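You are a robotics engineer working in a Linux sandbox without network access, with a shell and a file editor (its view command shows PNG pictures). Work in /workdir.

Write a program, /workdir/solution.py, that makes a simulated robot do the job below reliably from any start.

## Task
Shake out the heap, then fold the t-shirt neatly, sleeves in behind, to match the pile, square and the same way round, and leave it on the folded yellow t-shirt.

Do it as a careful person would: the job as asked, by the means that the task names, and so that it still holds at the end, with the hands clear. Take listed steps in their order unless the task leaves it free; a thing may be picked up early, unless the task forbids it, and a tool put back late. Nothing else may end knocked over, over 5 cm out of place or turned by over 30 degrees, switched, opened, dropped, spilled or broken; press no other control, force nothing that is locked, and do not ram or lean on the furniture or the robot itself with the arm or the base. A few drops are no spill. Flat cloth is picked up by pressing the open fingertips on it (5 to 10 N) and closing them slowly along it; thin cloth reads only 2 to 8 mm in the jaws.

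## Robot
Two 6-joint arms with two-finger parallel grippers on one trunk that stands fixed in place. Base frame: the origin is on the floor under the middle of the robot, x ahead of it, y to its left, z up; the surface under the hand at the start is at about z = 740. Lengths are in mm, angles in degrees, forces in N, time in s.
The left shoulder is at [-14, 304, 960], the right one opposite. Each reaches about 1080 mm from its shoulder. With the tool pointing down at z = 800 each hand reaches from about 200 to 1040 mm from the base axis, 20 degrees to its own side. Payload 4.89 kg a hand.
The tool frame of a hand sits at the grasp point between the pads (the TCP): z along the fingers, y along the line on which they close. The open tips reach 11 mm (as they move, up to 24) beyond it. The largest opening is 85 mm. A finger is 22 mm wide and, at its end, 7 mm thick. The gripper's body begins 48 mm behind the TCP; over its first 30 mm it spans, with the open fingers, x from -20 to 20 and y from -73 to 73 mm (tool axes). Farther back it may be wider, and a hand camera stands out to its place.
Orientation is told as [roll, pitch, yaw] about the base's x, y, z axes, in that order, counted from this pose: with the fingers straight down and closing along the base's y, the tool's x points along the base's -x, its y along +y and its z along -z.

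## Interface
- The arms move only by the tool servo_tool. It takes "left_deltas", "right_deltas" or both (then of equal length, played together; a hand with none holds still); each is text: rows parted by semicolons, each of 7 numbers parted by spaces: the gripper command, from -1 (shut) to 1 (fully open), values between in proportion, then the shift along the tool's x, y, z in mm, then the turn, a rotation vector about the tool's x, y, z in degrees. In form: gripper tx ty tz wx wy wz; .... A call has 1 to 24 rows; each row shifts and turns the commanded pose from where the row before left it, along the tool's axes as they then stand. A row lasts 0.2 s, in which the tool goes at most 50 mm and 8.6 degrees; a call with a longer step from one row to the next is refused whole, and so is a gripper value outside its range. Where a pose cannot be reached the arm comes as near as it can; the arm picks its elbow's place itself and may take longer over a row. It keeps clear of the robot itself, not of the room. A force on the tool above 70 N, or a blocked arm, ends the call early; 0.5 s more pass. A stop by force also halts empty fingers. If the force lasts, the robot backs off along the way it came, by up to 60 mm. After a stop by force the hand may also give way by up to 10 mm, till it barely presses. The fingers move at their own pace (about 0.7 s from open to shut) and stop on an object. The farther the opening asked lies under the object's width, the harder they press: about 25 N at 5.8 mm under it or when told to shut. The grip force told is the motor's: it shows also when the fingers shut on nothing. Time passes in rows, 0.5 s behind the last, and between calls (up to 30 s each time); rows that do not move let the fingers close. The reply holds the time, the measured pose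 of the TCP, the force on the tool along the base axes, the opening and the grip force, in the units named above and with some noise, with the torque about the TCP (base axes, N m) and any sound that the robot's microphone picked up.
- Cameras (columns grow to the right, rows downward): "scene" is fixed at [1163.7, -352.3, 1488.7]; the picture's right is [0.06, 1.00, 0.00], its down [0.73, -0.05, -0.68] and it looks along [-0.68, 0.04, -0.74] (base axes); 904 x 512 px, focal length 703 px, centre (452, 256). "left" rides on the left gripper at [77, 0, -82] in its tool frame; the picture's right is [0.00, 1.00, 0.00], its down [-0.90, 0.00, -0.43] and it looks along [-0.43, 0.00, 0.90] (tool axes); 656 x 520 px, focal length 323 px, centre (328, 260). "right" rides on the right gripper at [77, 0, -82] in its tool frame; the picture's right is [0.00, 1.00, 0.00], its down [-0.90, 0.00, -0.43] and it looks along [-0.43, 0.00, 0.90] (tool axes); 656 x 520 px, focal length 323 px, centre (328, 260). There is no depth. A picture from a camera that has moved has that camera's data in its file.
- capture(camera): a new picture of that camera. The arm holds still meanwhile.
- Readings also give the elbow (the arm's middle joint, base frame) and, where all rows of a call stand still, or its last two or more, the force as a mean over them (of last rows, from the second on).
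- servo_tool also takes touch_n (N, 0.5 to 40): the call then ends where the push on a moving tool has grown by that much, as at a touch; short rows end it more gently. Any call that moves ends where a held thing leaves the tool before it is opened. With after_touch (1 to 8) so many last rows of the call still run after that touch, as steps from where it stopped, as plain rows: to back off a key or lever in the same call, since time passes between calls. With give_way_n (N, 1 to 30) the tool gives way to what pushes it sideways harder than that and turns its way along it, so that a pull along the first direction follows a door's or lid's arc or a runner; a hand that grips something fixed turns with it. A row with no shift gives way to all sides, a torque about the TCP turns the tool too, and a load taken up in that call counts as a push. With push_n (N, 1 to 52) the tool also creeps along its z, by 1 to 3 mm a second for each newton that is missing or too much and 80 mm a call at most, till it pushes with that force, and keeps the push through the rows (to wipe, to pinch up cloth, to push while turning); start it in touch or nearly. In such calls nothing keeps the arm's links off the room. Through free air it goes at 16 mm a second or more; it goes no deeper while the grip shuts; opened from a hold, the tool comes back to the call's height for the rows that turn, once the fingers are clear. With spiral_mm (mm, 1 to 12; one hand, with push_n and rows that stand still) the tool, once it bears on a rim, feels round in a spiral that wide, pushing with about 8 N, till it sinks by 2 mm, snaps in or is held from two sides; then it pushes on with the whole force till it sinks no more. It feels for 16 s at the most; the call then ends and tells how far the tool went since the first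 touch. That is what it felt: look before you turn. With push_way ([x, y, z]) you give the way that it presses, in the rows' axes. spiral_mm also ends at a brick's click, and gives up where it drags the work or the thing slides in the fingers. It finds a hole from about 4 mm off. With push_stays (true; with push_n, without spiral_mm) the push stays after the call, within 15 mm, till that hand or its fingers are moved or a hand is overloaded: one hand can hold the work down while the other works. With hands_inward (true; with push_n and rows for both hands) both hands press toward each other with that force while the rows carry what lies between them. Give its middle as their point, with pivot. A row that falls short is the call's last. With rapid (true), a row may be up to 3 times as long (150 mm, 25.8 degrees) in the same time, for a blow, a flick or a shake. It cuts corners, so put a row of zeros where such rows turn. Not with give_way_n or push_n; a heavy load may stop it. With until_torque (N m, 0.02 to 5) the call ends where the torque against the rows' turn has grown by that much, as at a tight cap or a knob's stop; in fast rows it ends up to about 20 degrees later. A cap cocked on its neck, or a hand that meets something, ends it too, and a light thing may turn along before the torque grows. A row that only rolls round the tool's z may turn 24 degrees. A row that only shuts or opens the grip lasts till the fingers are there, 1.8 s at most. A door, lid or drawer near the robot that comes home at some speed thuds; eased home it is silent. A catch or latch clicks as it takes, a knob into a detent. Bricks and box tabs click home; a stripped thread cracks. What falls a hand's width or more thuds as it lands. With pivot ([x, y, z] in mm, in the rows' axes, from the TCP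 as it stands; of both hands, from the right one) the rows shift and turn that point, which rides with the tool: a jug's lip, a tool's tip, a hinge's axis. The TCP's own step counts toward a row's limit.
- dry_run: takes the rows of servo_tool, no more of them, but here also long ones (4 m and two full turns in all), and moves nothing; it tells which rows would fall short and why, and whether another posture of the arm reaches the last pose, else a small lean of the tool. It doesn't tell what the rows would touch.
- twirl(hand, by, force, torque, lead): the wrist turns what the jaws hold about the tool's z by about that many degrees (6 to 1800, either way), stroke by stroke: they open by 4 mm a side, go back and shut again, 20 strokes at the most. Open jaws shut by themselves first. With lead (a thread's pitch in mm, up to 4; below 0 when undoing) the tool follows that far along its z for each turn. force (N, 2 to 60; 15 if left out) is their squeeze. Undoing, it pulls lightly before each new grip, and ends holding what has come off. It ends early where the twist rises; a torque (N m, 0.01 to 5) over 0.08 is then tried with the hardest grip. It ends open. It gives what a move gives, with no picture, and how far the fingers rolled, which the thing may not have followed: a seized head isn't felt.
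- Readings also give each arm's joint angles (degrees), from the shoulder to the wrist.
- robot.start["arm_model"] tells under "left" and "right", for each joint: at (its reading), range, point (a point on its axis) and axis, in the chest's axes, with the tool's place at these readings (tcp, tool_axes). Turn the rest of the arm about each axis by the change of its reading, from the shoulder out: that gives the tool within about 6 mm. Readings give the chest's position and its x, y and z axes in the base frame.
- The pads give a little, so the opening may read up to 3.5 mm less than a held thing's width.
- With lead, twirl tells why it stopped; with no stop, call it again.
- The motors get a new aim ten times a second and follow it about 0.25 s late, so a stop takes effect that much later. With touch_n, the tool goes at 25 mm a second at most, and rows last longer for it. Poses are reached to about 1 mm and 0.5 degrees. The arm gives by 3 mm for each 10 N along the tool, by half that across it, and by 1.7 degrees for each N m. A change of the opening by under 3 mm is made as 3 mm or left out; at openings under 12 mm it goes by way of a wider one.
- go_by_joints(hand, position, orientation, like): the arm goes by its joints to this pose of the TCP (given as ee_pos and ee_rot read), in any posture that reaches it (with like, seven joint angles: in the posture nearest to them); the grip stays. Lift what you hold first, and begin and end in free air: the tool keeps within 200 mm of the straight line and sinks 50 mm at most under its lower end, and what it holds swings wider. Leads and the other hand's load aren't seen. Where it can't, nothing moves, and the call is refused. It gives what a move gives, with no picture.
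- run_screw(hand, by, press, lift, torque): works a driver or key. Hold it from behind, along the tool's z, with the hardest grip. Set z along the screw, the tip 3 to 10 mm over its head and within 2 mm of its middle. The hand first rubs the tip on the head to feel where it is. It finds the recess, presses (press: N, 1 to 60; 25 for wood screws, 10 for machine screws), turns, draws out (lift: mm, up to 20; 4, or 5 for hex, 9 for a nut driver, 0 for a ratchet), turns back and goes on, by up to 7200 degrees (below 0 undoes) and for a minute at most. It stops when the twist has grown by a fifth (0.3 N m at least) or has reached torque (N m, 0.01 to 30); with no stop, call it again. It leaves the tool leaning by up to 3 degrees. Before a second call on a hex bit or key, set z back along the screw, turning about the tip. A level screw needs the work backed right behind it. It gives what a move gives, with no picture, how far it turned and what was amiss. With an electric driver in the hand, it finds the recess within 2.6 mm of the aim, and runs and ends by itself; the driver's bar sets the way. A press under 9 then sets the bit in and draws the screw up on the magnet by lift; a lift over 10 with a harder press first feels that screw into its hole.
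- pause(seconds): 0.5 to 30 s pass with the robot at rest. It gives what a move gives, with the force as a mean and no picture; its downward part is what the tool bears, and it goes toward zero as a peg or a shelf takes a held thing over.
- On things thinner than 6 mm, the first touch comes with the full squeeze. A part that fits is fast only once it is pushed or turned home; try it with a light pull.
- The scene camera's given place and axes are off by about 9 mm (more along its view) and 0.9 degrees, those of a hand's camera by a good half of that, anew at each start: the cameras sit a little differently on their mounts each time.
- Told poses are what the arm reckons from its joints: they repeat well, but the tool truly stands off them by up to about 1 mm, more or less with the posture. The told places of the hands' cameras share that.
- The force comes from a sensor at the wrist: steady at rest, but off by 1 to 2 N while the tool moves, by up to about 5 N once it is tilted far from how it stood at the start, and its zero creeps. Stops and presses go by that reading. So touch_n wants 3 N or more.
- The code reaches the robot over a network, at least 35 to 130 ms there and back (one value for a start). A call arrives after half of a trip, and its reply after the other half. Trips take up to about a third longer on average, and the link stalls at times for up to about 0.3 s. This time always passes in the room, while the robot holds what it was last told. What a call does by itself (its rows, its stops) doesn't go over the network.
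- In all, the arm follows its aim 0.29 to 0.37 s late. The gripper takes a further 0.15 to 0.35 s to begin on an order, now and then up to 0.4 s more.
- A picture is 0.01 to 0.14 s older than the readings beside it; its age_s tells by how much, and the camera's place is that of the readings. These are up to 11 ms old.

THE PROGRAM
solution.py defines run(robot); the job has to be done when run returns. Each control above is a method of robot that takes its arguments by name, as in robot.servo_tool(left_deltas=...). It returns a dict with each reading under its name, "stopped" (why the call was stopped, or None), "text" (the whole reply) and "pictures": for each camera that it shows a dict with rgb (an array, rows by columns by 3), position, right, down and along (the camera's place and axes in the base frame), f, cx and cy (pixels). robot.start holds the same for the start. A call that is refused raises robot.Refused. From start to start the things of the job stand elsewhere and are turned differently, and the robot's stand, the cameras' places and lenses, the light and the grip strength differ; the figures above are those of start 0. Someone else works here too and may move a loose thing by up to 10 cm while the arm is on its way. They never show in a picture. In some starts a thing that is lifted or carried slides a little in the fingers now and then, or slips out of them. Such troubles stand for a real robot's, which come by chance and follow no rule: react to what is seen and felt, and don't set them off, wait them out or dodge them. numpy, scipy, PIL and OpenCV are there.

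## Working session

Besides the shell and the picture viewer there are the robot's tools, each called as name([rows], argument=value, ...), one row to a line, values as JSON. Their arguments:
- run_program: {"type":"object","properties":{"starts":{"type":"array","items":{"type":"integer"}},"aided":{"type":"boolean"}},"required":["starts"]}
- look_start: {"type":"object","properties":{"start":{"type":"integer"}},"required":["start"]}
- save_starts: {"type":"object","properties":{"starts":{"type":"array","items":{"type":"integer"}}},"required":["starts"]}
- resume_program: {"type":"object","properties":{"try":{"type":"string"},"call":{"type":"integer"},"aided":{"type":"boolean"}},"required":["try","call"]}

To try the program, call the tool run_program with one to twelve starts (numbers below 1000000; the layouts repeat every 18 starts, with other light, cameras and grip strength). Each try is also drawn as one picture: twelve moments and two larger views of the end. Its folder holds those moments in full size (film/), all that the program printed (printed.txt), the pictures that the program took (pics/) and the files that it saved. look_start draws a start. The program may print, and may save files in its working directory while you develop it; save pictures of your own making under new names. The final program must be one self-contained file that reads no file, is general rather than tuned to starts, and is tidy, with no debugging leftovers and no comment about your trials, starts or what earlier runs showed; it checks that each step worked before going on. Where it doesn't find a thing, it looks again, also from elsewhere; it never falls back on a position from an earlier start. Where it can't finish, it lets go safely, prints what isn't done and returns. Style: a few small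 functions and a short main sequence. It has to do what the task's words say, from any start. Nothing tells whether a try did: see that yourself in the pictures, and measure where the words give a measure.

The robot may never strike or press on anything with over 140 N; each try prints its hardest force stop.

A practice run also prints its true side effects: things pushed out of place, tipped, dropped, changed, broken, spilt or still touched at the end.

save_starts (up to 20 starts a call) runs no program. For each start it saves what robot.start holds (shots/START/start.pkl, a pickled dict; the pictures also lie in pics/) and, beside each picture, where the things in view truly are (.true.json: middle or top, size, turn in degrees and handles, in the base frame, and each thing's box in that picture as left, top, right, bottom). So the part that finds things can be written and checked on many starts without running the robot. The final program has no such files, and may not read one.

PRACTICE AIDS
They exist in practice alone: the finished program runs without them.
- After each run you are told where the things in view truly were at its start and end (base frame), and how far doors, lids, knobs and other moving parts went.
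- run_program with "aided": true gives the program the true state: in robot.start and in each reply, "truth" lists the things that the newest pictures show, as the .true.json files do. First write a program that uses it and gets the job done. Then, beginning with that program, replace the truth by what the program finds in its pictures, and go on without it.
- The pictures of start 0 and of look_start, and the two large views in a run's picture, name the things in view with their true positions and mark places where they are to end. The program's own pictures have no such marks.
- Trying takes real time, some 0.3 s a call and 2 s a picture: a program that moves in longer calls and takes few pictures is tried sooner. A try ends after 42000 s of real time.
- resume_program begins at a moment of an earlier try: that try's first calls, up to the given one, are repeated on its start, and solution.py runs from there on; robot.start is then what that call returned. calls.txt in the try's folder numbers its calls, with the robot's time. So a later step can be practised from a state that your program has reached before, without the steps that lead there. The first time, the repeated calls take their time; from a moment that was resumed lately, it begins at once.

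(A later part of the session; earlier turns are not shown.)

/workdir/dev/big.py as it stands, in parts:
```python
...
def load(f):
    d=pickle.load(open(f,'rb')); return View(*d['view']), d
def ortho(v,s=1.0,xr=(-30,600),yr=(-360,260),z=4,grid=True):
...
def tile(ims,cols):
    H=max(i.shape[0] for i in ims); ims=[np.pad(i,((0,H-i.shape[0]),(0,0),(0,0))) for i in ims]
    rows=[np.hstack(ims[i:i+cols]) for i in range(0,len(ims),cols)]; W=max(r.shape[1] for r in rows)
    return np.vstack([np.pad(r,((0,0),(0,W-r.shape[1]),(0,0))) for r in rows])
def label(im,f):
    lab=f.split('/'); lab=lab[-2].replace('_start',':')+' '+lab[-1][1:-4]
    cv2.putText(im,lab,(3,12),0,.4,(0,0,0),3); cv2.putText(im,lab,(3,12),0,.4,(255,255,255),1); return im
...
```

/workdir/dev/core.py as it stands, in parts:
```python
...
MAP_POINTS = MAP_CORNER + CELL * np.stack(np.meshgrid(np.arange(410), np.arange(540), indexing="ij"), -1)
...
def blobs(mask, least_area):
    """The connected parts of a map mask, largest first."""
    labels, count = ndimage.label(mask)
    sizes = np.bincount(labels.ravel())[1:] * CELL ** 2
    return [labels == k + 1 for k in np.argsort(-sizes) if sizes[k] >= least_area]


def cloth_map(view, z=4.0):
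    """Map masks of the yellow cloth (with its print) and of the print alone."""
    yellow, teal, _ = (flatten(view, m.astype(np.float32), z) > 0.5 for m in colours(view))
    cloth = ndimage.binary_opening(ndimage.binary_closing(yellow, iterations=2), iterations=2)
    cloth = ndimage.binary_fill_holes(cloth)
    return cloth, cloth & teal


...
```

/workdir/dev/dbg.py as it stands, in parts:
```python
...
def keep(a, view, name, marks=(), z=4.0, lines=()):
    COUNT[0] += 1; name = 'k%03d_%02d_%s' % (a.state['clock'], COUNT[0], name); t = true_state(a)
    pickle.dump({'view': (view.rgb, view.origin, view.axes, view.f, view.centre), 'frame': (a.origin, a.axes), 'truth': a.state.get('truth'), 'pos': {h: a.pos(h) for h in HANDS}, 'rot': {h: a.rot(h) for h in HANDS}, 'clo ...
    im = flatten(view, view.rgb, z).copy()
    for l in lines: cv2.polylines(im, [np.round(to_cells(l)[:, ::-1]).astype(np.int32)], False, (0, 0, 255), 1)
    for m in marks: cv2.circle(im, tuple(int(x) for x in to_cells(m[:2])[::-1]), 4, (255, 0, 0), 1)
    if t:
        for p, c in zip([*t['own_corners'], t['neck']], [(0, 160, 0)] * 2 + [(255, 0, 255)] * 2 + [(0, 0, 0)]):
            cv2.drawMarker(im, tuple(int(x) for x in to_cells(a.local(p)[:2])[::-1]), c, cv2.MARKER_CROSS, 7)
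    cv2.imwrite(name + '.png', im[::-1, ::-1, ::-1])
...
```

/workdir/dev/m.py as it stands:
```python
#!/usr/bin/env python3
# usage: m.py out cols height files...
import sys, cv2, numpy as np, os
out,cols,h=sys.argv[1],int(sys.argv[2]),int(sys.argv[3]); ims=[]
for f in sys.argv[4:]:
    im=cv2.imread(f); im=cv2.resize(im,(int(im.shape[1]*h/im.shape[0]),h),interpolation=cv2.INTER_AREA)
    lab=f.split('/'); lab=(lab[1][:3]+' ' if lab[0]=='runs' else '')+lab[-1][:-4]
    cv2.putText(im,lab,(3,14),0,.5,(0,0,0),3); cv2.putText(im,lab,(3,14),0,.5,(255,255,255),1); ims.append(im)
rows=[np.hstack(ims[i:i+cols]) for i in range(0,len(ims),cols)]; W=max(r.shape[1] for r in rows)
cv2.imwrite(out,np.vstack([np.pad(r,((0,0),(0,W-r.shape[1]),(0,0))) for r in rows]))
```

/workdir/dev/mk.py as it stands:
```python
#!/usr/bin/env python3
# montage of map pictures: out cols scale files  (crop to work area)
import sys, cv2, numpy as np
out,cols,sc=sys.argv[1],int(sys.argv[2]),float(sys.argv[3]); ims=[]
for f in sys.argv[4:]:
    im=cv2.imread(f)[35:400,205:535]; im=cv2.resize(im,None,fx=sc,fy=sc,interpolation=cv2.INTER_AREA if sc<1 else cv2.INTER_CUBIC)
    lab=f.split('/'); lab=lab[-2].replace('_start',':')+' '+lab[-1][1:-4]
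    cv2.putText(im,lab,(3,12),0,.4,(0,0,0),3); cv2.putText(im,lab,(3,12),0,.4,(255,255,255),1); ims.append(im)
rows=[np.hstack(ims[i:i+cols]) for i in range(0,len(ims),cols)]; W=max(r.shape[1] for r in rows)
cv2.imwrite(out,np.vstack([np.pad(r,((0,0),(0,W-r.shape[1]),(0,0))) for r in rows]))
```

run_program(starts=[0,1,2,3,4,5,6,7], aided=true)

```text
start 0: the program ran to its end; ended at 255 s after 123 calls; force stops 0; side effects: none; picture: runs/012_start0/film.png
truly, at the start (base frame, mm): yellow pile top [809.0, -281.0, 791.0], turned -128.0 degrees; yellow printed t-shirt middle [572.0, -533.0, 770.0], its own corners (two of the hem, then the upper outer ends) [[627.0, -577.0, 742.0], [584.0, -543.0, 741.0], [618.0, -435.0, 741.0], [561.0, -629.0, 741.0]], the middle of its top edge [529.0, -453.0, 744.0], 20% lying open; folded yellow t-shirt middle [802.0, -282.0, 780.0], turned -127.0 degrees
truly, at the end (base frame, mm): yellow pile top [809.0, -281.0, 791.0], turned -128.0 degrees; yellow printed t-shirt middle [624.0, -775.0, 757.0], its own corners (two of the hem, then the upper outer ends) [[609.0, -836.0, 798.0], [839.0, -665.0, 767.0], [614.0, -908.0, 741.0], [539.0, -684.0, 741.0]], the middle of its top edge [574.0, -845.0, 741.0], 31% lying open; folded yellow t-shirt middle [802.0, -282.0, 780.0], turned -127.0 degrees; folded yellow t-shirt middle [817.0, -283.0, 759.0], turned -130.0 degrees; stock board middle [809.0, -281.0, 744.0], turned -128.0 degrees
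EXC Trouble('the t-shirt did not come to lie flat')

start 1: the program ran to its end; ended at 269 s after 150 calls; force stops 0; side effects: none; picture: runs/012_start1/film.png
truly, at the start (base frame, mm): yellow pile top [831.0, -301.0, 791.0], turned -126.0 degrees; yellow printed t-shirt middle [572.0, -533.0, 770.0], its own corners (two of the hem, then the upper outer ends) [[627.0, -577.0, 742.0], [584.0, -543.0, 741.0], [618.0, -435.0, 741.0], [561.0, -629.0, 741.0]], the middle of its top edge [529.0, -453.0, 744.0], 20% lying open
truly, at the end (base frame, mm): yellow pile top [831.0, -301.0, 791.0], turned -126.0 degrees; yellow printed t-shirt middle [844.0, -300.0, 807.0], its own corners (two of the hem, then the upper outer ends) [[931.0, -228.0, 751.0], [855.0, -374.0, 792.0], [879.0, -296.0, 801.0], [884.0, -324.0, 791.0]], the middle of its top edge [938.0, -342.0, 781.0], 26% lying open; folded yellow t-shirt middle [824.0, -302.0, 780.0], turned -125.0 degrees; folded yellow t-shirt middle [840.0, -301.0, 759.0], turned -127.0 degrees; stock board middle [831.0, -301.0, 744.0], turned -126.0 degrees

start 2: the program ran to its end; ended at 2 s after 2 calls; force stops 0; side effects: none; picture: runs/012_start2/film.png
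truly, at the start (base frame, mm): yellow pile top [853.0, -306.0, 791.0], turned -132.0 degrees; yellow printed t-shirt middle [602.0, -528.0, 770.0], its own corners (two of the hem, then the upper outer ends) [[546.0, -483.0, 742.0], [590.0, -518.0, 741.0], [556.0, -625.0, 741.0], [613.0, -432.0, 741.0]], the middle of its top edge [644.0, -608.0, 744.0], 20% lying open
truly, at the end (base frame, mm): yellow pile top [853.0, -306.0, 791.0], turned -132.0 degrees; yellow printed t-shirt middle [602.0, -528.0, 770.0], its own corners (two of the hem, then the upper outer ends) [[546.0, -483.0, 742.0], [590.0, -518.0, 741.0], [556.0, -625.0, 741.0], [613.0, -432.0, 741.0]], the middle of its top edge [644.0, -608.0, 744.0], 20% lying open
EXC IndexError('list index out of range')

start 3: the program ran to its end; ended at 267 s after 142 calls; force stops 0; side effects: none; picture: runs/012_start3/film.png
truly, at the start (base frame, mm): yellow pile top [831.0, -298.0, 791.0], turned -147.0 degrees; yellow printed t-shirt middle [572.0, -533.0, 770.0], its own corners (two of the hem, then the upper outer ends) [[627.0, -577.0, 742.0], [584.0, -543.0, 741.0], [618.0, -435.0, 741.0], [561.0, -629.0, 741.0]], the middle of its top edge [529.0, -453.0, 744.0], 20% lying open
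truly, at the end (base frame, mm): yellow pile top [831.0, -297.0, 791.0], turned -147.0 degrees; yellow printed t-shirt middle [822.0, -278.0, 808.0], its own corners (two of the hem, then the upper outer ends) [[934.0, -290.0, 805.0], [800.0, -405.0, 797.0], [827.0, -321.0, 807.0], [873.0, -289.0, 811.0]], the middle of its top edge [862.0, -368.0, 807.0], 27% lying open; folded yellow t-shirt middle [824.0, -296.0, 780.0], turned -146.0 degrees; folded yellow t-shirt middle [830.0, -304.0, 759.0], turned -148.0 degrees; stock board middle [831.0, -298.0, 744.0], turned -147.0 degrees

start 4: the program ran to its end; ended at 202 s after 111 calls; force stops 0; side effects: none; picture: runs/012_start4/film.png
truly, at the start (base frame, mm): yellow pile top [811.0, -295.0, 791.0], turned -128.0 degrees; yellow printed t-shirt middle [602.0, -528.0, 770.0], its own corners (two of the hem, then the upper outer ends) [[546.0, -483.0, 742.0], [590.0, -518.0, 741.0], [556.0, -625.0, 741.0], [613.0, -432.0, 741.0]], the middle of its top edge [644.0, -608.0, 744.0], 20% lying open
truly, at the end (base frame, mm): yellow pile top [811.0, -295.0, 791.0], turned -128.0 degrees; yellow printed t-shirt middle [797.0, -287.0, 811.0], its own corners (two of the hem, then the upper outer ends) [[895.0, -264.0, 803.0], [825.0, -366.0, 804.0], [789.0, -218.0, 803.0], [910.0, -285.0, 792.0]], the middle of its top edge [876.0, -354.0, 792.0], 26% lying open; folded yellow t-shirt middle [804.0, -295.0, 780.0], turned -127.0 degrees; folded yellow t-shirt middle [819.0, -296.0, 759.0], turned -130.0 degrees; stock board middle [811.0, -295.0, 744.0], turned -128.0 degrees

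start 5: the program ran to its end; ended at 295 s after 149 calls; force stops 0; side effects: none; picture: runs/012_start5/film.png
truly, at the start (base frame, mm): yellow pile top [834.0, -291.0, 791.0], turned -115.0 degrees; yellow printed t-shirt middle [572.0, -533.0, 770.0], its own corners (two of the hem, then the upper outer ends) [[627.0, -577.0, 742.0], [584.0, -543.0, 741.0], [618.0, -435.0, 741.0], [561.0, -629.0, 741.0]], the middle of its top edge [529.0, -453.0, 744.0], 20% lying open
truly, at the end (base frame, mm): yellow pile top [835.0, -291.0, 791.0], turned -115.0 degrees; yellow printed t-shirt middle [883.0, -373.0, 790.0], its own corners (two of the hem, then the upper outer ends) [[864.0, -267.0, 792.0], [841.0, -296.0, 795.0], [933.0, -442.0, 742.0], [1016.0, -370.0, 741.0]], the middle of its top edge [889.0, -480.0, 742.0], 32% lying open; folded yellow t-shirt middle [828.0, -293.0, 780.0], turned -114.0 degrees; folded yellow t-shirt middle [840.0, -293.0, 759.0], turned -117.0 degrees; stock board middle [835.0, -291.0, 744.0], turned -115.0 degrees

start 6: the program ran to its end; ended at 2 s after 2 calls; force stops 0; side effects: none; picture: runs/012_start6/film.png
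truly, at the start (base frame, mm): yellow pile top [870.0, -299.0, 791.0], turned -159.0 degrees; yellow printed t-shirt middle [572.0, -533.0, 770.0], its own corners (two of the hem, then the upper outer ends) [[627.0, -577.0, 742.0], [584.0, -543.0, 741.0], [618.0, -435.0, 741.0], [561.0, -629.0, 741.0]], the middle of its top edge [529.0, -453.0, 744.0], 20% lying open
truly, at the end (base frame, mm): yellow pile top [870.0, -299.0, 791.0], turned -159.0 degrees; yellow printed t-shirt middle [572.0, -533.0, 770.0], its own corners (two of the hem, then the upper outer ends) [[627.0, -577.0, 742.0], [584.0, -543.0, 741.0], [618.0, -435.0, 741.0], [561.0, -629.0, 741.0]], the middle of its top edge [529.0, -453.0, 744.0], 20% lying open
EXC IndexError('list index out of range')

start 7: the program ran to its end; ended at 243 s after 116 calls; force stops 0; side effects: none; picture: runs/012_start7/film.png
truly, at the start (base frame, mm): yellow pile top [842.0, -306.0, 791.0], turned -152.0 degrees; yellow printed t-shirt middle [572.0, -533.0, 770.0], its own corners (two of the hem, then the upper outer ends) [[627.0, -577.0, 742.0], [584.0, -543.0, 741.0], [618.0, -436.0, 741.0], [561.0, -629.0, 741.0]], the middle of its top edge [529.0, -453.0, 744.0], 20% lying open
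truly, at the end (base frame, mm): yellow pile top [842.0, -306.0, 791.0], turned -152.0 degrees; yellow printed t-shirt middle [632.0, -599.0, 746.0], its own corners (two of the hem, then the upper outer ends) [[848.0, -687.0, 773.0], [650.0, -481.0, 753.0], [465.0, -508.0, 747.0], [597.0, -841.0, 746.0]], the middle of its top edge [456.0, -647.0, 742.0], 73% lying open; folded yellow t-shirt middle [835.0, -303.0, 780.0], turned -151.0 degrees
EXC Trouble('the t-shirt did not come to lie flat')
```

resume_program(try="010_start7", call=68, aided=true)

```text
start 7: the program ran to its end; ended at 243 s after 65 calls; force stops 0; side effects: none; picture: runs/013_start7/film.png
truly, at the start (base frame, mm): yellow pile top [842.0, -306.0, 791.0], turned -152.0 degrees; yellow printed t-shirt middle [572.0, -533.0, 770.0], its own corners (two of the hem, then the upper outer ends) [[627.0, -577.0, 742.0], [584.0, -543.0, 741.0], [618.0, -436.0, 741.0], [561.0, -629.0, 741.0]], the middle of its top edge [529.0, -453.0, 744.0], 20% lying open
truly, at the end (base frame, mm): yellow pile top [842.0, -306.0, 791.0], turned -152.0 degrees; yellow printed t-shirt middle [776.0, -387.0, 782.0], its own corners (two of the hem, then the upper outer ends) [[841.0, -440.0, 789.0], [775.0, -279.0, 820.0], [714.0, -335.0, 748.0], [706.0, -485.0, 749.0]], the middle of its top edge [659.0, -384.0, 742.0], 34% lying open; folded yellow t-shirt middle [835.0, -303.0, 780.0], turned -151.0 degrees; folded yellow t-shirt middle [843.0, -310.0, 759.0], turned -154.0 degrees; stock board middle [842.0, -306.0, 744.0], turned -152.0 degrees
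```

```bash
cd /workdir; for d in runs/012_start{0,1,3,4,5,7} runs/013_start7; do echo "== $d $(stat -c %y $d/log.txt | cut -c12-19)"; grep -E "^(SHIRT|kite|TROUBLE|taut|done|lane)|DRY|reach" $d/log.txt | cut -c1-90; done; python3 dev/mk.py dev/m0.png 8 0.7 $(for s in 0 1 3 4 5 7; do ls runs/012_start$s/k*look.png | tail -n +2; done)
```

```text
== runs/012_start0 01:33:11
lane 0 {'order': ['sleeve', 'hem', 'any'], 'bite': 22, 'open': 32, 'short': 15, 'tilt': 25
SHIRT A28 hem0.0 side0.0/0.0 sh0.6 neck1.0 slv[122. 113.]   
SHIRT A53 hem0.0 side0.0/0.0 sh0.7 neck0.9 slv[227. 164.]   
kite 384.42164351139235
SHIRT A52 hem0.0 side0.0/0.0 sh0.5 neck0.9 slv[264. 215.]   
kite 462.6532178640931
taut 504       #29 t=59.6 wall=539 | l [ 32.  19. 418.] F[ 3.6  0.5 -1. ] w3.8 | r [ 511. 
SHIRT A85 hem0.0 side0.0/0.0 sh1.0 neck1.0 slv[242. 225.]   
taut 418       #43 t=90.1 wall=840 | l [ 32.  19. 418.] F[ 4.   0.4 -0.8] w3.5 | r [ 430. 
SHIRT A103 hem0.5 side0.0/0.5 sh0.0 neck0.0 slv[236. 205.]   
taut 471       #57 t=118.4 wall=1108 | l [ 32.  20. 418.] F[ 3.7  0.4 -0.7] w2.9 | r [ 479
SHIRT A100 hem0.0 side0.0/0.0 sh0.9 neck0.9 slv[231. 203.] UP  
SHIRT A58 hem0.0 side0.0/0.0 sh0.3 neck0.6 slv[247. 200.]   
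kite 447.0883581575347
taut 524       #80 t=167.9 wall=1603 | l [ 32.  19. 418.] F[ 3.5  0.3 -0.7] w4.5 | r [ 529
SHIRT A90 hem0.0 side0.0/0.0 sh0.0 neck0.9 slv[238. 209.]   
taut 480       #94 t=194.7 wall=1819 | l [ 33.  19. 419.] F[ 4.3  0.2 -0.4] w2.9 | r [ 488
SHIRT A104 hem0.9 side0.2/0.6 sh0.0 neck0.0 slv[213. 229.] UP HEM 
taut 344       #116 t=242.2 wall=2185 | l [ 50. -51. 460.] F[ 2.3  1.6 -0.8] w0.0 | r [ 38
== runs/012_start1 01:29:35
lane 1 {'order': ['waist', 'sleeve', 'hem', 'any'], 'bite': 22, 'open': 32, 'short': 15, '
SHIRT A28 hem0.0 side0.0/0.0 sh0.6 neck1.0 slv[123. 113.]   
SHIRT A43 hem0.0 side0.0/0.0 sh0.6 neck0.7 slv[213. 164.]   
kite 378.4019027436305
SHIRT A58 hem0.0 side0.0/0.0 sh0.0 neck0.0 slv[149.  43.]   
kite 486.6210024238576
taut 544       #29 t=59.7 wall=563 | l [ 30.  20. 419.] F[ 1.8 -1.4 -1.2] w4.6 | r [ 546. 
SHIRT A88 hem0.0 side0.0/0.0 sh0.8 neck0.9 slv[233. 216.] UP  
taut 499       #43 t=87.2 wall=820 | l [ 32.  19. 419.] F[ 2.3 -0.6 -0.5] w3.4 | r [ 505. 
SHIRT A98 hem1.0 side0.1/0.5 sh0.0 neck0.0 slv[246. 220.]  HEM 
taut 326       #65 t=130.6 wall=1126 | l [112. 128. 460.] F[ 2.1 -1.1 -0.9] w1.1 | r [432.
SHIRT A138 hem0.8 side0.0/0.0 sh1.0 neck1.0 slv[205. 215.]  HEM FLAT
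done           #150 t=268.4 wall=2066 | l [-130.  200.  260.] F[-0.3 -0.6  0. ] w85.1 | r 
== runs/012_start3 01:31:59
lane 3 {'order': ['sleeve', 'hem', 'any'], 'bite': 22, 'open': 32, 'short': 15, 'tilt': 25
SHIRT A28 hem0.0 side0.0/0.0 sh0.5 neck1.0 slv[126. 108.]   
SHIRT A51 hem0.0 side0.0/0.0 sh0.4 neck0.1 slv[231. 155.]   
kite 383.9010289124008
SHIRT A60 hem0.1 side0.0/0.0 sh0.0 neck0.0 slv[ 33. 145.]   
kite 447.11519768399734
taut 473       #29 t=63.6 wall=626 | l [ 33.  19. 418.] F[ 3.  -0.8  0.3] w7.0 | r [ 482. 
SHIRT A107 hem1.0 side0.0/0.0 sh0.0 neck0.0 slv[250. 240.]  HEM 
taut 337       #51 t=107.3 wall=988 | l [113. 129. 458.] F[ 2.5 -0.7  0.4] w1.6 | r [443. 
SHIRT A134 hem0.8 side0.0/0.0 sh0.6 neck0.9 slv[189. 214.]  HEM 
taut 312       #73 t=151.0 wall=1308 | l [112. 129. 458.] F[ 2.6 -0.9  0. ] w3.5 | r [418.
SHIRT A134 hem0.5 side0.4/0.2 sh1.0 neck1.0 slv[199. 205.]  HEM FLAT
done           #142 t=267.1 wall=2210 | l [-130.  200.  260.] F[-0.9  0.1 -0.5] w85.0 | r 
== runs/012_start4 01:22:11
lane 4 {'order': ['waist', 'sleeve', 'hem', 'any'], 'bite': 22, 'open': 32, 'short': 15, '
SHIRT A28 hem0.0 side0.0/0.0 sh0.5 neck0.7 slv[119. 117.]   
SHIRT A65 hem0.0 side0.0/0.0 sh0.9 neck0.7 slv[227. 223.] UP  
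kite 450.94123785699617
taut 509       #20 t=41.1 wall=321 | l [ 31.  19. 418.] F[ 1.8 -0.5  0.3] w2.9 | r [ 515. 
SHIRT A102 hem0.7 side1.0/0.8 sh0.0 neck0.0 slv[156. 156.] UP HEM 
taut 339       #34 t=71.7 wall=607 | l [ 52. -49. 458.] F[1.7 0.3 0.3] w2.4 | r [ 385. -14
SHIRT A119 hem0.0 side0.0/0.3 sh0.8 neck0.9 slv[248. 200.]   FLAT
done           #111 t=201.7 wall=1622 | l [-130.  200.  260.] F[-0.9  0.5 -0.7] w85.2 | r 
== runs/012_start5 01:34:54
lane 5 {'order': ['hem', 'sleeve', 'any'], 'bite': 16, 'open': 30, 'short': 10, 'tilt': 25
SHIRT A29 hem0.0 side0.0/0.0 sh0.6 neck1.0 slv[124. 115.]   
SHIRT A56 hem0.0 side0.0/0.0 sh0.0 neck0.0 slv[149.  20.]   
kite 430.1534609880525
SHIRT A52 hem0.0 side0.0/0.0 sh0.8 neck1.0 slv[254. 191.]   
kite 412.78081350760476
taut 469       #29 t=66.0 wall=659 | l [ 32.  19. 419.] F[ 3.  -0.4  0.3] w4.1 | r [ 477. 
SHIRT A69 hem0.8 side0.3/0.1 sh0.0 neck0.0 slv[  9. 190.]   
taut 544       #44 t=101.4 wall=1008 | l [ 32.  20. 419.] F[ 3.3 -0.2  0.7] w3.2 | r [ 547
SHIRT A92 hem0.0 side0.0/0.0 sh1.0 neck1.0 slv[243. 243.]   
taut 435       #58 t=131.3 wall=1294 | l [ 32.  20. 420.] F[ 3.4 -0.6  0.1] w2.3 | r [ 445
SHIRT A102 hem0.5 side0.5/0.8 sh0.0 neck0.0 slv[186. 189.]  HEM 
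taut 326       #80 t=174.9 wall=1607 | l [112. 130. 459.] F[ 3.3 -0.1  0.7] w2.3 | r [431.
SHIRT A125 hem0.0 side0.5/0.6 sh1.0 neck1.0 slv[240. 176.]   FLAT
done           #149 t=294.6 wall=2386 | l [-130.  201.  260.] F[0.1 0.2 1.1] w85.3 | r [16
== runs/012_start7 01:30:29
lane 7 {'order': ['waist', 'sleeve', 'hem', 'any'], 'bite': 22, 'open': 32, 'short': 15, '
SHIRT A28 hem0.0 side0.0/0.0 sh0.6 neck1.0 slv[122. 113.]   
SHIRT A47 hem0.0 side0.0/0.0 sh0.6 neck0.9 slv[217. 156.]   
kite 372.9235846658133
SHIRT A59 hem0.0 side0.0/0.0 sh0.1 neck0.1 slv[143.  75.]   
kite 485.8065458595633
taut 538       #29 t=64.8 wall=598 | l [ 31.  19. 419.] F[ 2.3 -2.8 -0.8] w4.8 | r [ 542. 
SHIRT A90 hem0.0 side0.0/0.0 sh0.5 neck0.9 slv[235. 183.] UP  
taut 428       #51 t=105.5 wall=991 | l [ 32.  19. 418.] F[ 2.6 -2.3 -0.8] w4.3 | r [ 439.
SHIRT A101 hem0.5 side0.6/0.8 sh0.0 neck0.0 slv[166. 227.]  HEM 
taut 320       #73 t=154.2 wall=1392 | l [112. 129. 458.] F[ 3.2 -3.5 -0.2] w2.9 | r [426.
SHIRT A127 hem0.0 side0.0/0.0 sh1.0 neck1.0 slv[180. 206.]   
taut 430       #95 t=200.8 wall=1739 | l [ 32.  19. 418.] F[ 1.3 -2.8 -0.2] w2.9 | r [ 441
SHIRT A92 hem0.0 side0.3/0.2 sh0.0 neck0.0 slv[ 68. 235.]   
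taut 334       #109 t=231.6 wall=2008 | l [ 32.  19. 416.] F[ 1.8 -3.3 -0.5] w3.6 | r [350
SHIRT A107 hem0.0 side0.1/0.4 sh0.3 neck0.9 slv[232. 160.] UP  
== runs/013_start7 02:06:07
lane 0 {'order': ['sleeve', 'hem', 'any'], 'bite': 22, 'open': 32, 'short': 15, 'tilt': 25
SHIRT A121 hem0.8 side0.9/0.9 sh0.0 neck0.0 slv[197. 223.]  HEM 
taut 310       #11 t=154.0 wall=1203 | l [111. 129. 459.] F[-0.3 -2.3  0. ] w3.1 | r [415.
SHIRT A55 hem0.0 side0.0/0.0 sh0.0 neck0.1 slv[ 49. 171.]   
done           #64 t=242.8 wall=1811 | l [-130.  200.  260.] F[-0.1 -1.8  0.4] w85.2 | r [
```

View /workdir/dev/m0.png

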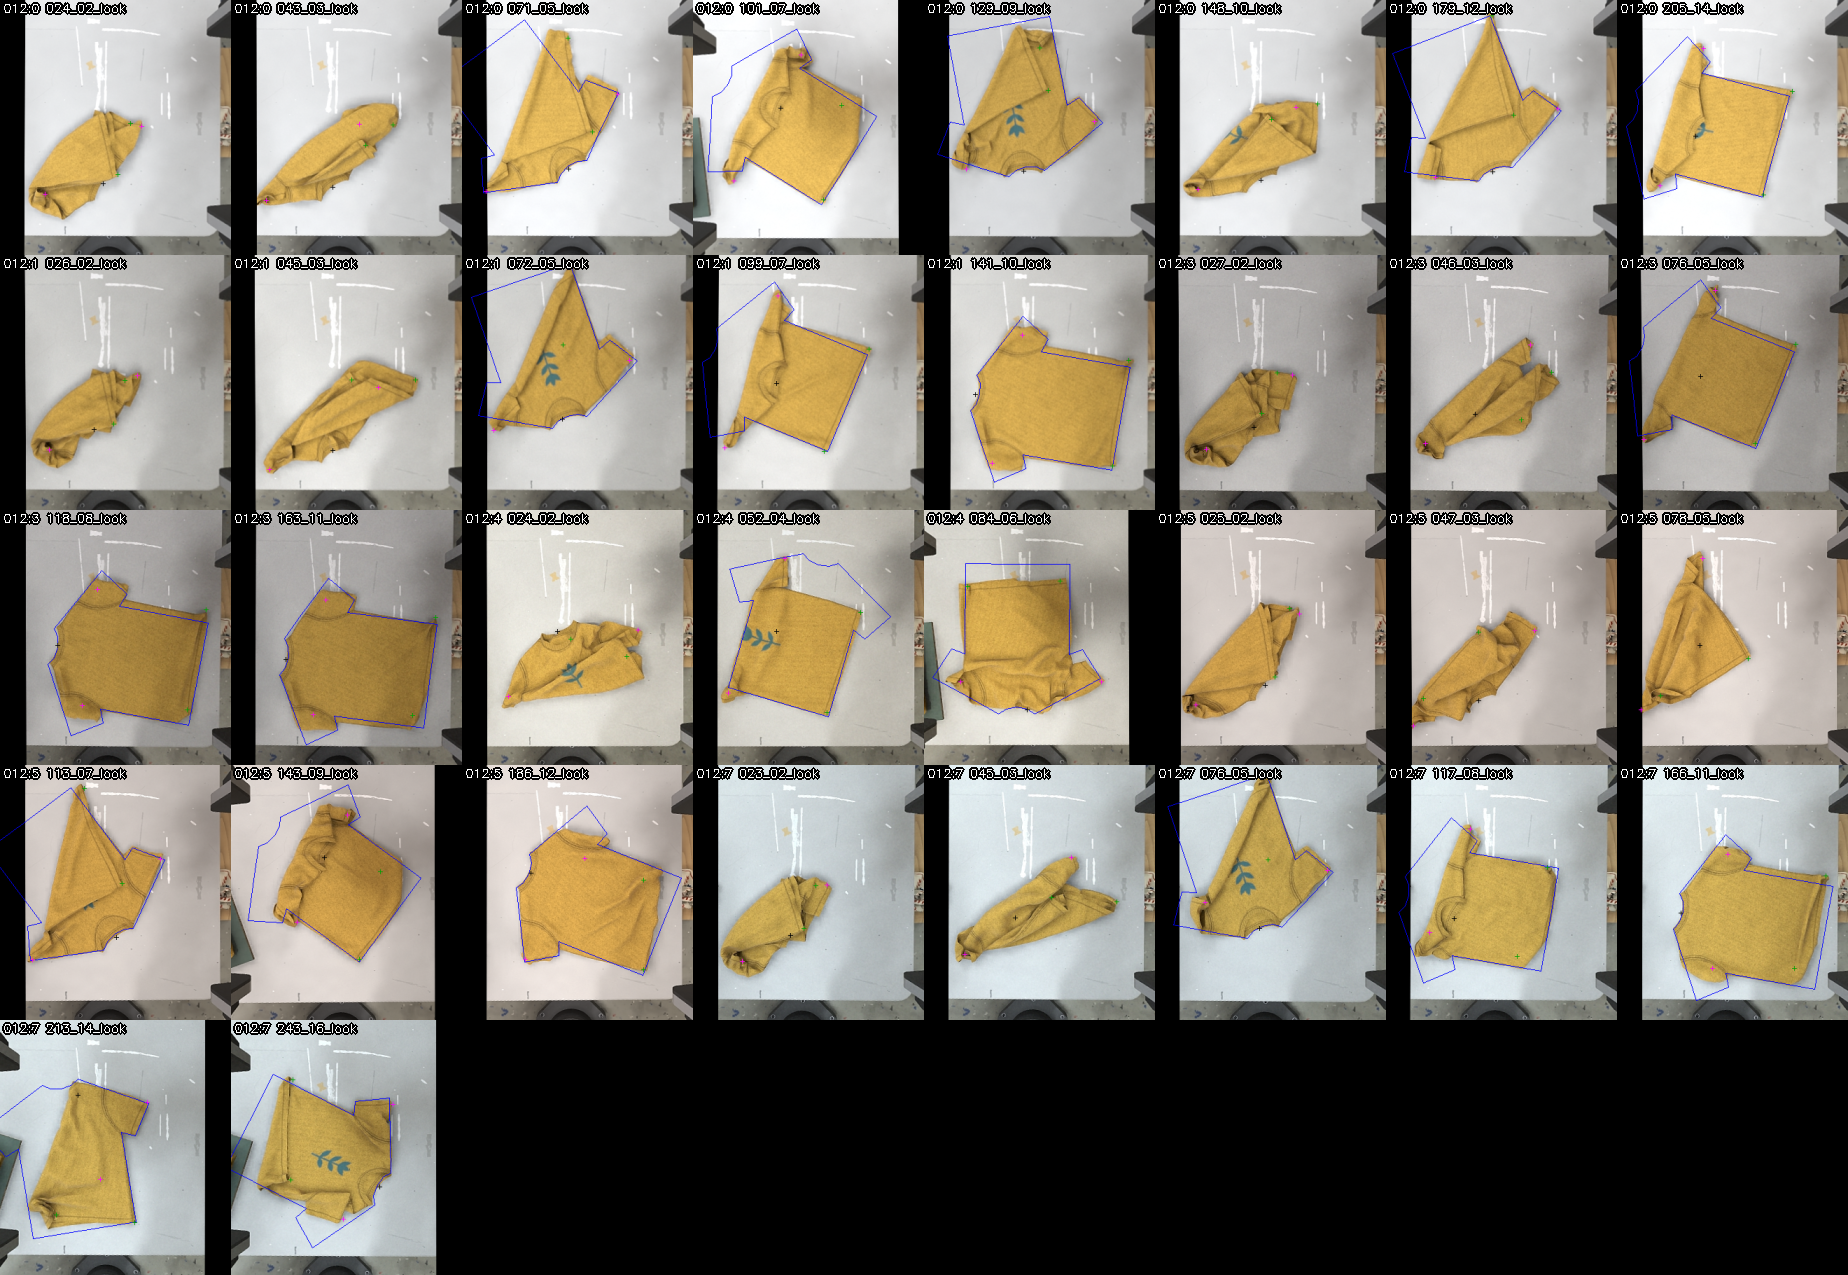

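```bash
cd /workdir; cat > dev/seq.py <<'E'
#!/usr/bin/env python3
# seq.py out cols scale half pkl... : ortho crops centred on the shirt (or on the pile for 'done')
__name__='x'; exec(open('/workdir/dev/big.py').read())
ims=[]; s=float(sys.argv[3]); H=float(sys.argv[4])
for f in sys.argv[5:]:
    v,d=load(f); o,ax=d['frame']; z=4
    T={t['name']:t for t in d['truth'] or []}
    if 'done' in f or 'pile' in f:
        z=62; c=((np.array(T['yellow pile']['top'])-o)@ax)[:2] if 'yellow pile' in T else np.array([220,390.]); h=min(H,180); sc=s*H/h
    else:
        cl,_=cloth_map(v); P=MAP_POINTS[blobs(cl&(MAP_POINTS[...,1]<270)&(MAP_POINTS[...,0]<700),3000)[0]]; c=(P.min(0)+P.max(0))/2; h=H; sc=s
    im=ortho(v,sc,(c[0]-h,c[0]+h),(c[1]-h,c[1]+h),z,False); px=lambda p:(np.stack([c[1]+h-p[...,1],c[0]+h-p[...,0]],-1)*sc).round().astype(np.int32)
    for l in d.get('lines',[]): cv2.polylines(im,[px(np.array(l))],False,(255,0,0),1)
    for m in d.get('marks',[]): cv2.circle(im,tuple(map(int,px(np.array(m)))),3,(0,0,255),1)
    ims.append(label(im[:int(2*H*s),:int(2*H*s)].copy(),f))
cv2.imwrite(sys.argv[1],tile(ims,int(sys.argv[2])))
E
sed -i "s/pickle.dump({'view'/pickle.dump({'marks': list(marks), 'lines': list(lines), 'view'/" dev/dbg.py
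for s in 1 3; do grep -E "^fold " runs/012_start$s/log.txt; done
python3 dev/seq.py dev/m0.png 5 0.75 245 $(for s in 1 3; do ls runs/012_start$s/k*.pkl | grep -E "sleeve|_hem|waist|any|strip|packet|done"; done)
```

```text
fold -1 waist [-154.  168.] excess 64
fold -1 sleeve [-174.  289.] excess 84
fold -1 hem [-140.   35.] excess 50
fold -1 any [-101.   87.] excess 11
fold 1 waist [163. 167.] excess 73
fold 1 sleeve [217. 300.] excess 127
fold 1 hem [135.  42.] excess 45
fold 1 any [135.  44.] excess 45
fold -1 sleeve [-198.  308.] excess 108
fold -1 hem [-129.   43.] excess 39
fold -1 any [-104.  105.] excess 14
fold 1 sleeve [199. 294.] excess 109
fold 1 hem [147.  39.] excess 57
fold 1 any [87. 96.] excess -3
```

View /workdir/dev/m0.png

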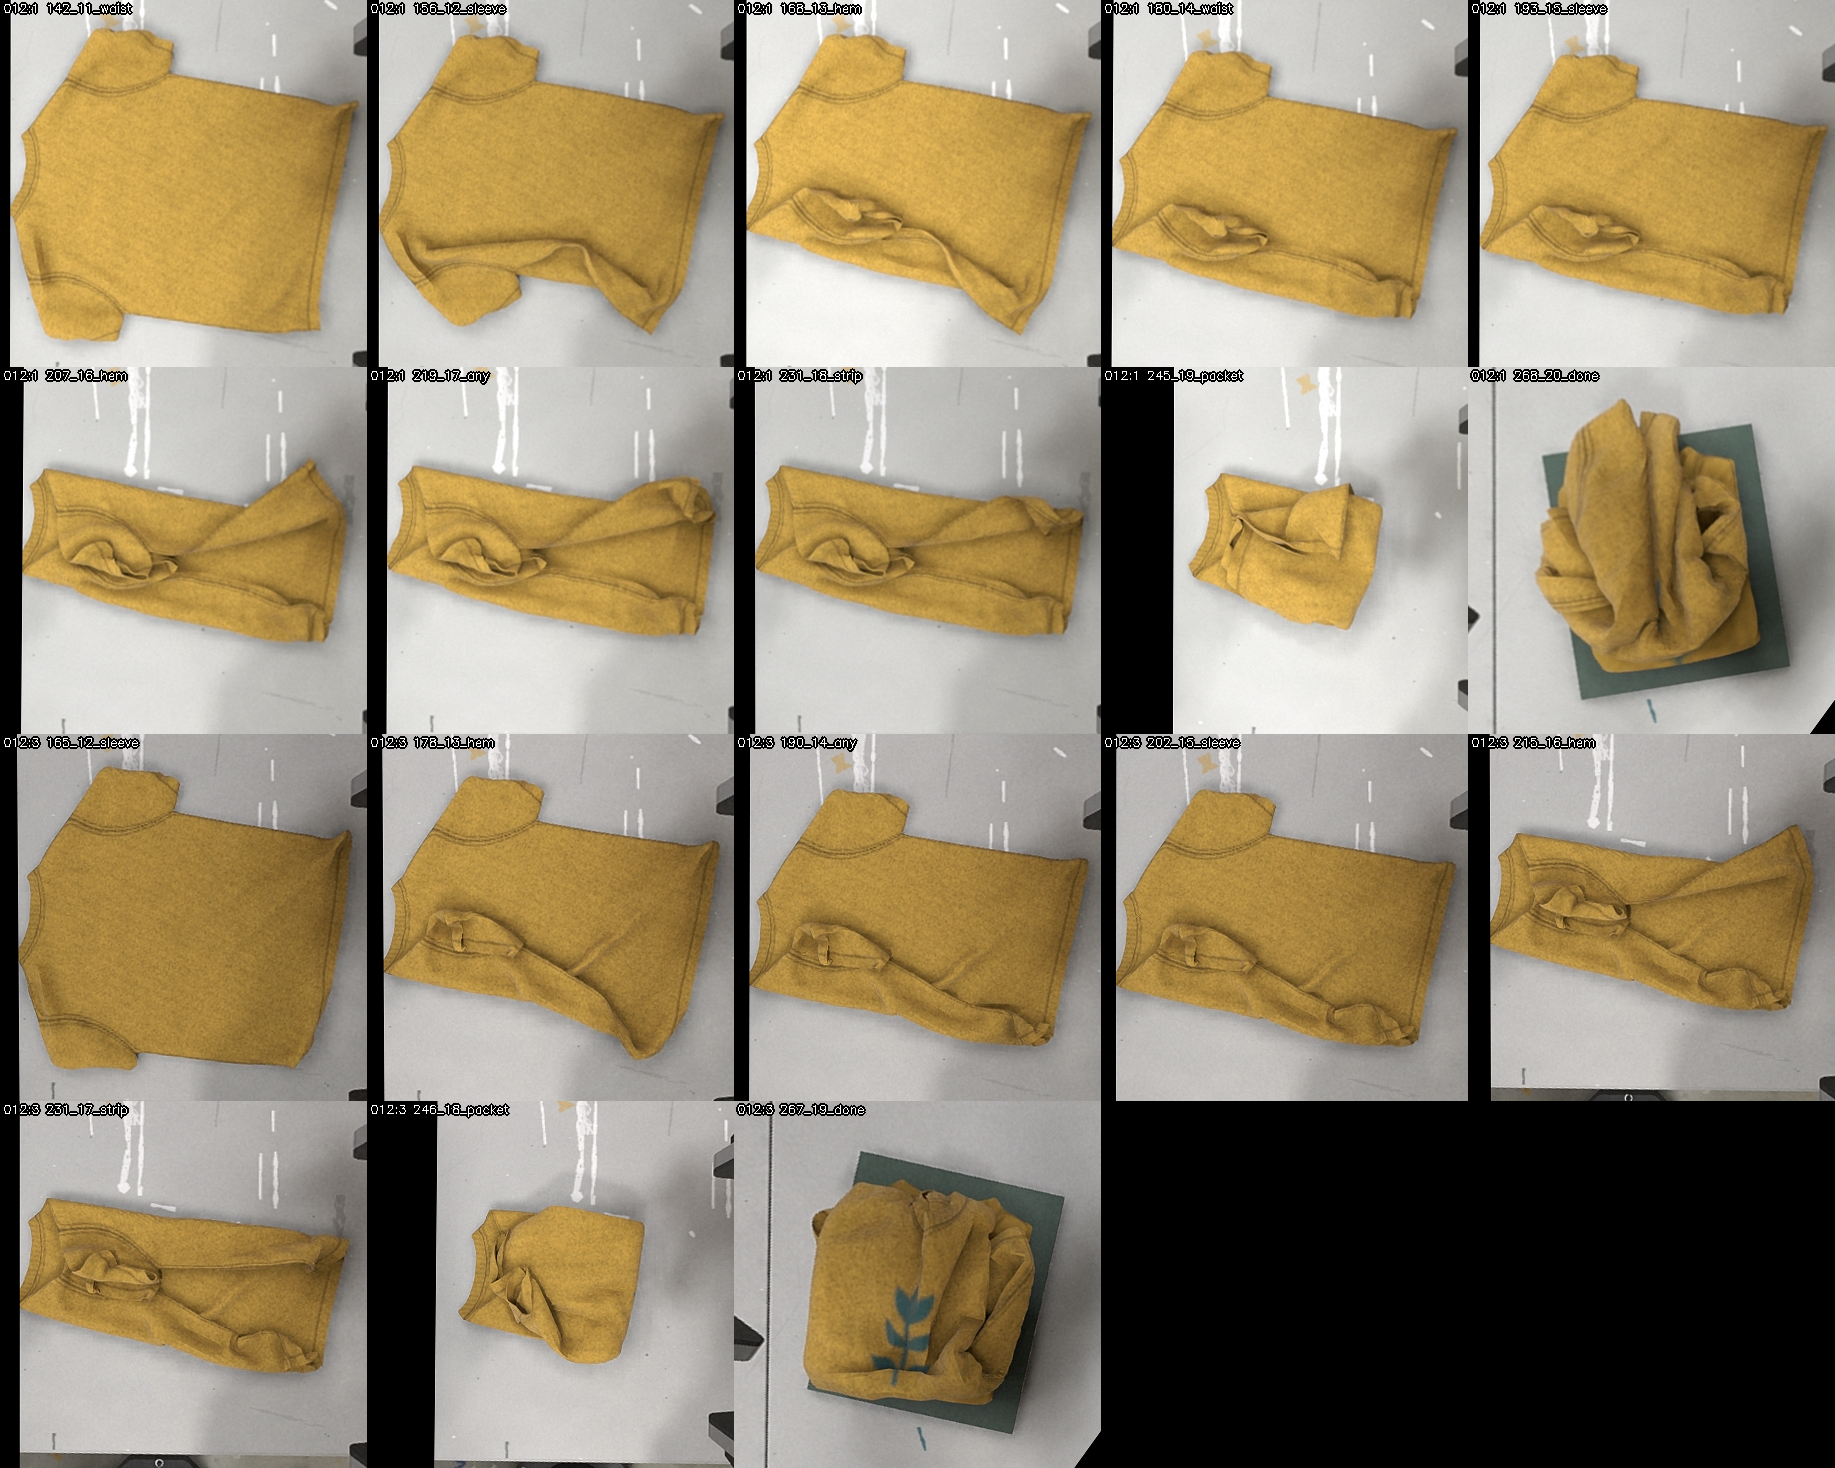

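```bash
cd /workdir; python3 dev/seq.py dev/m0.png 6 0.6 245 $(for s in 5 4; do ls runs/012_start$s/k*.pkl | grep -E "sleeve|_hem|waist|any|strip|packet|done"; done); ls runs/012_start3/pics | grep scene.png; python3 dev/m.py dev/m1.png 2 440 $(ls runs/012_start{3,1}/pics/*scene.png | grep -v 000_ )
```

```text
000_scene.png
166_scene.png
168_scene.png
```

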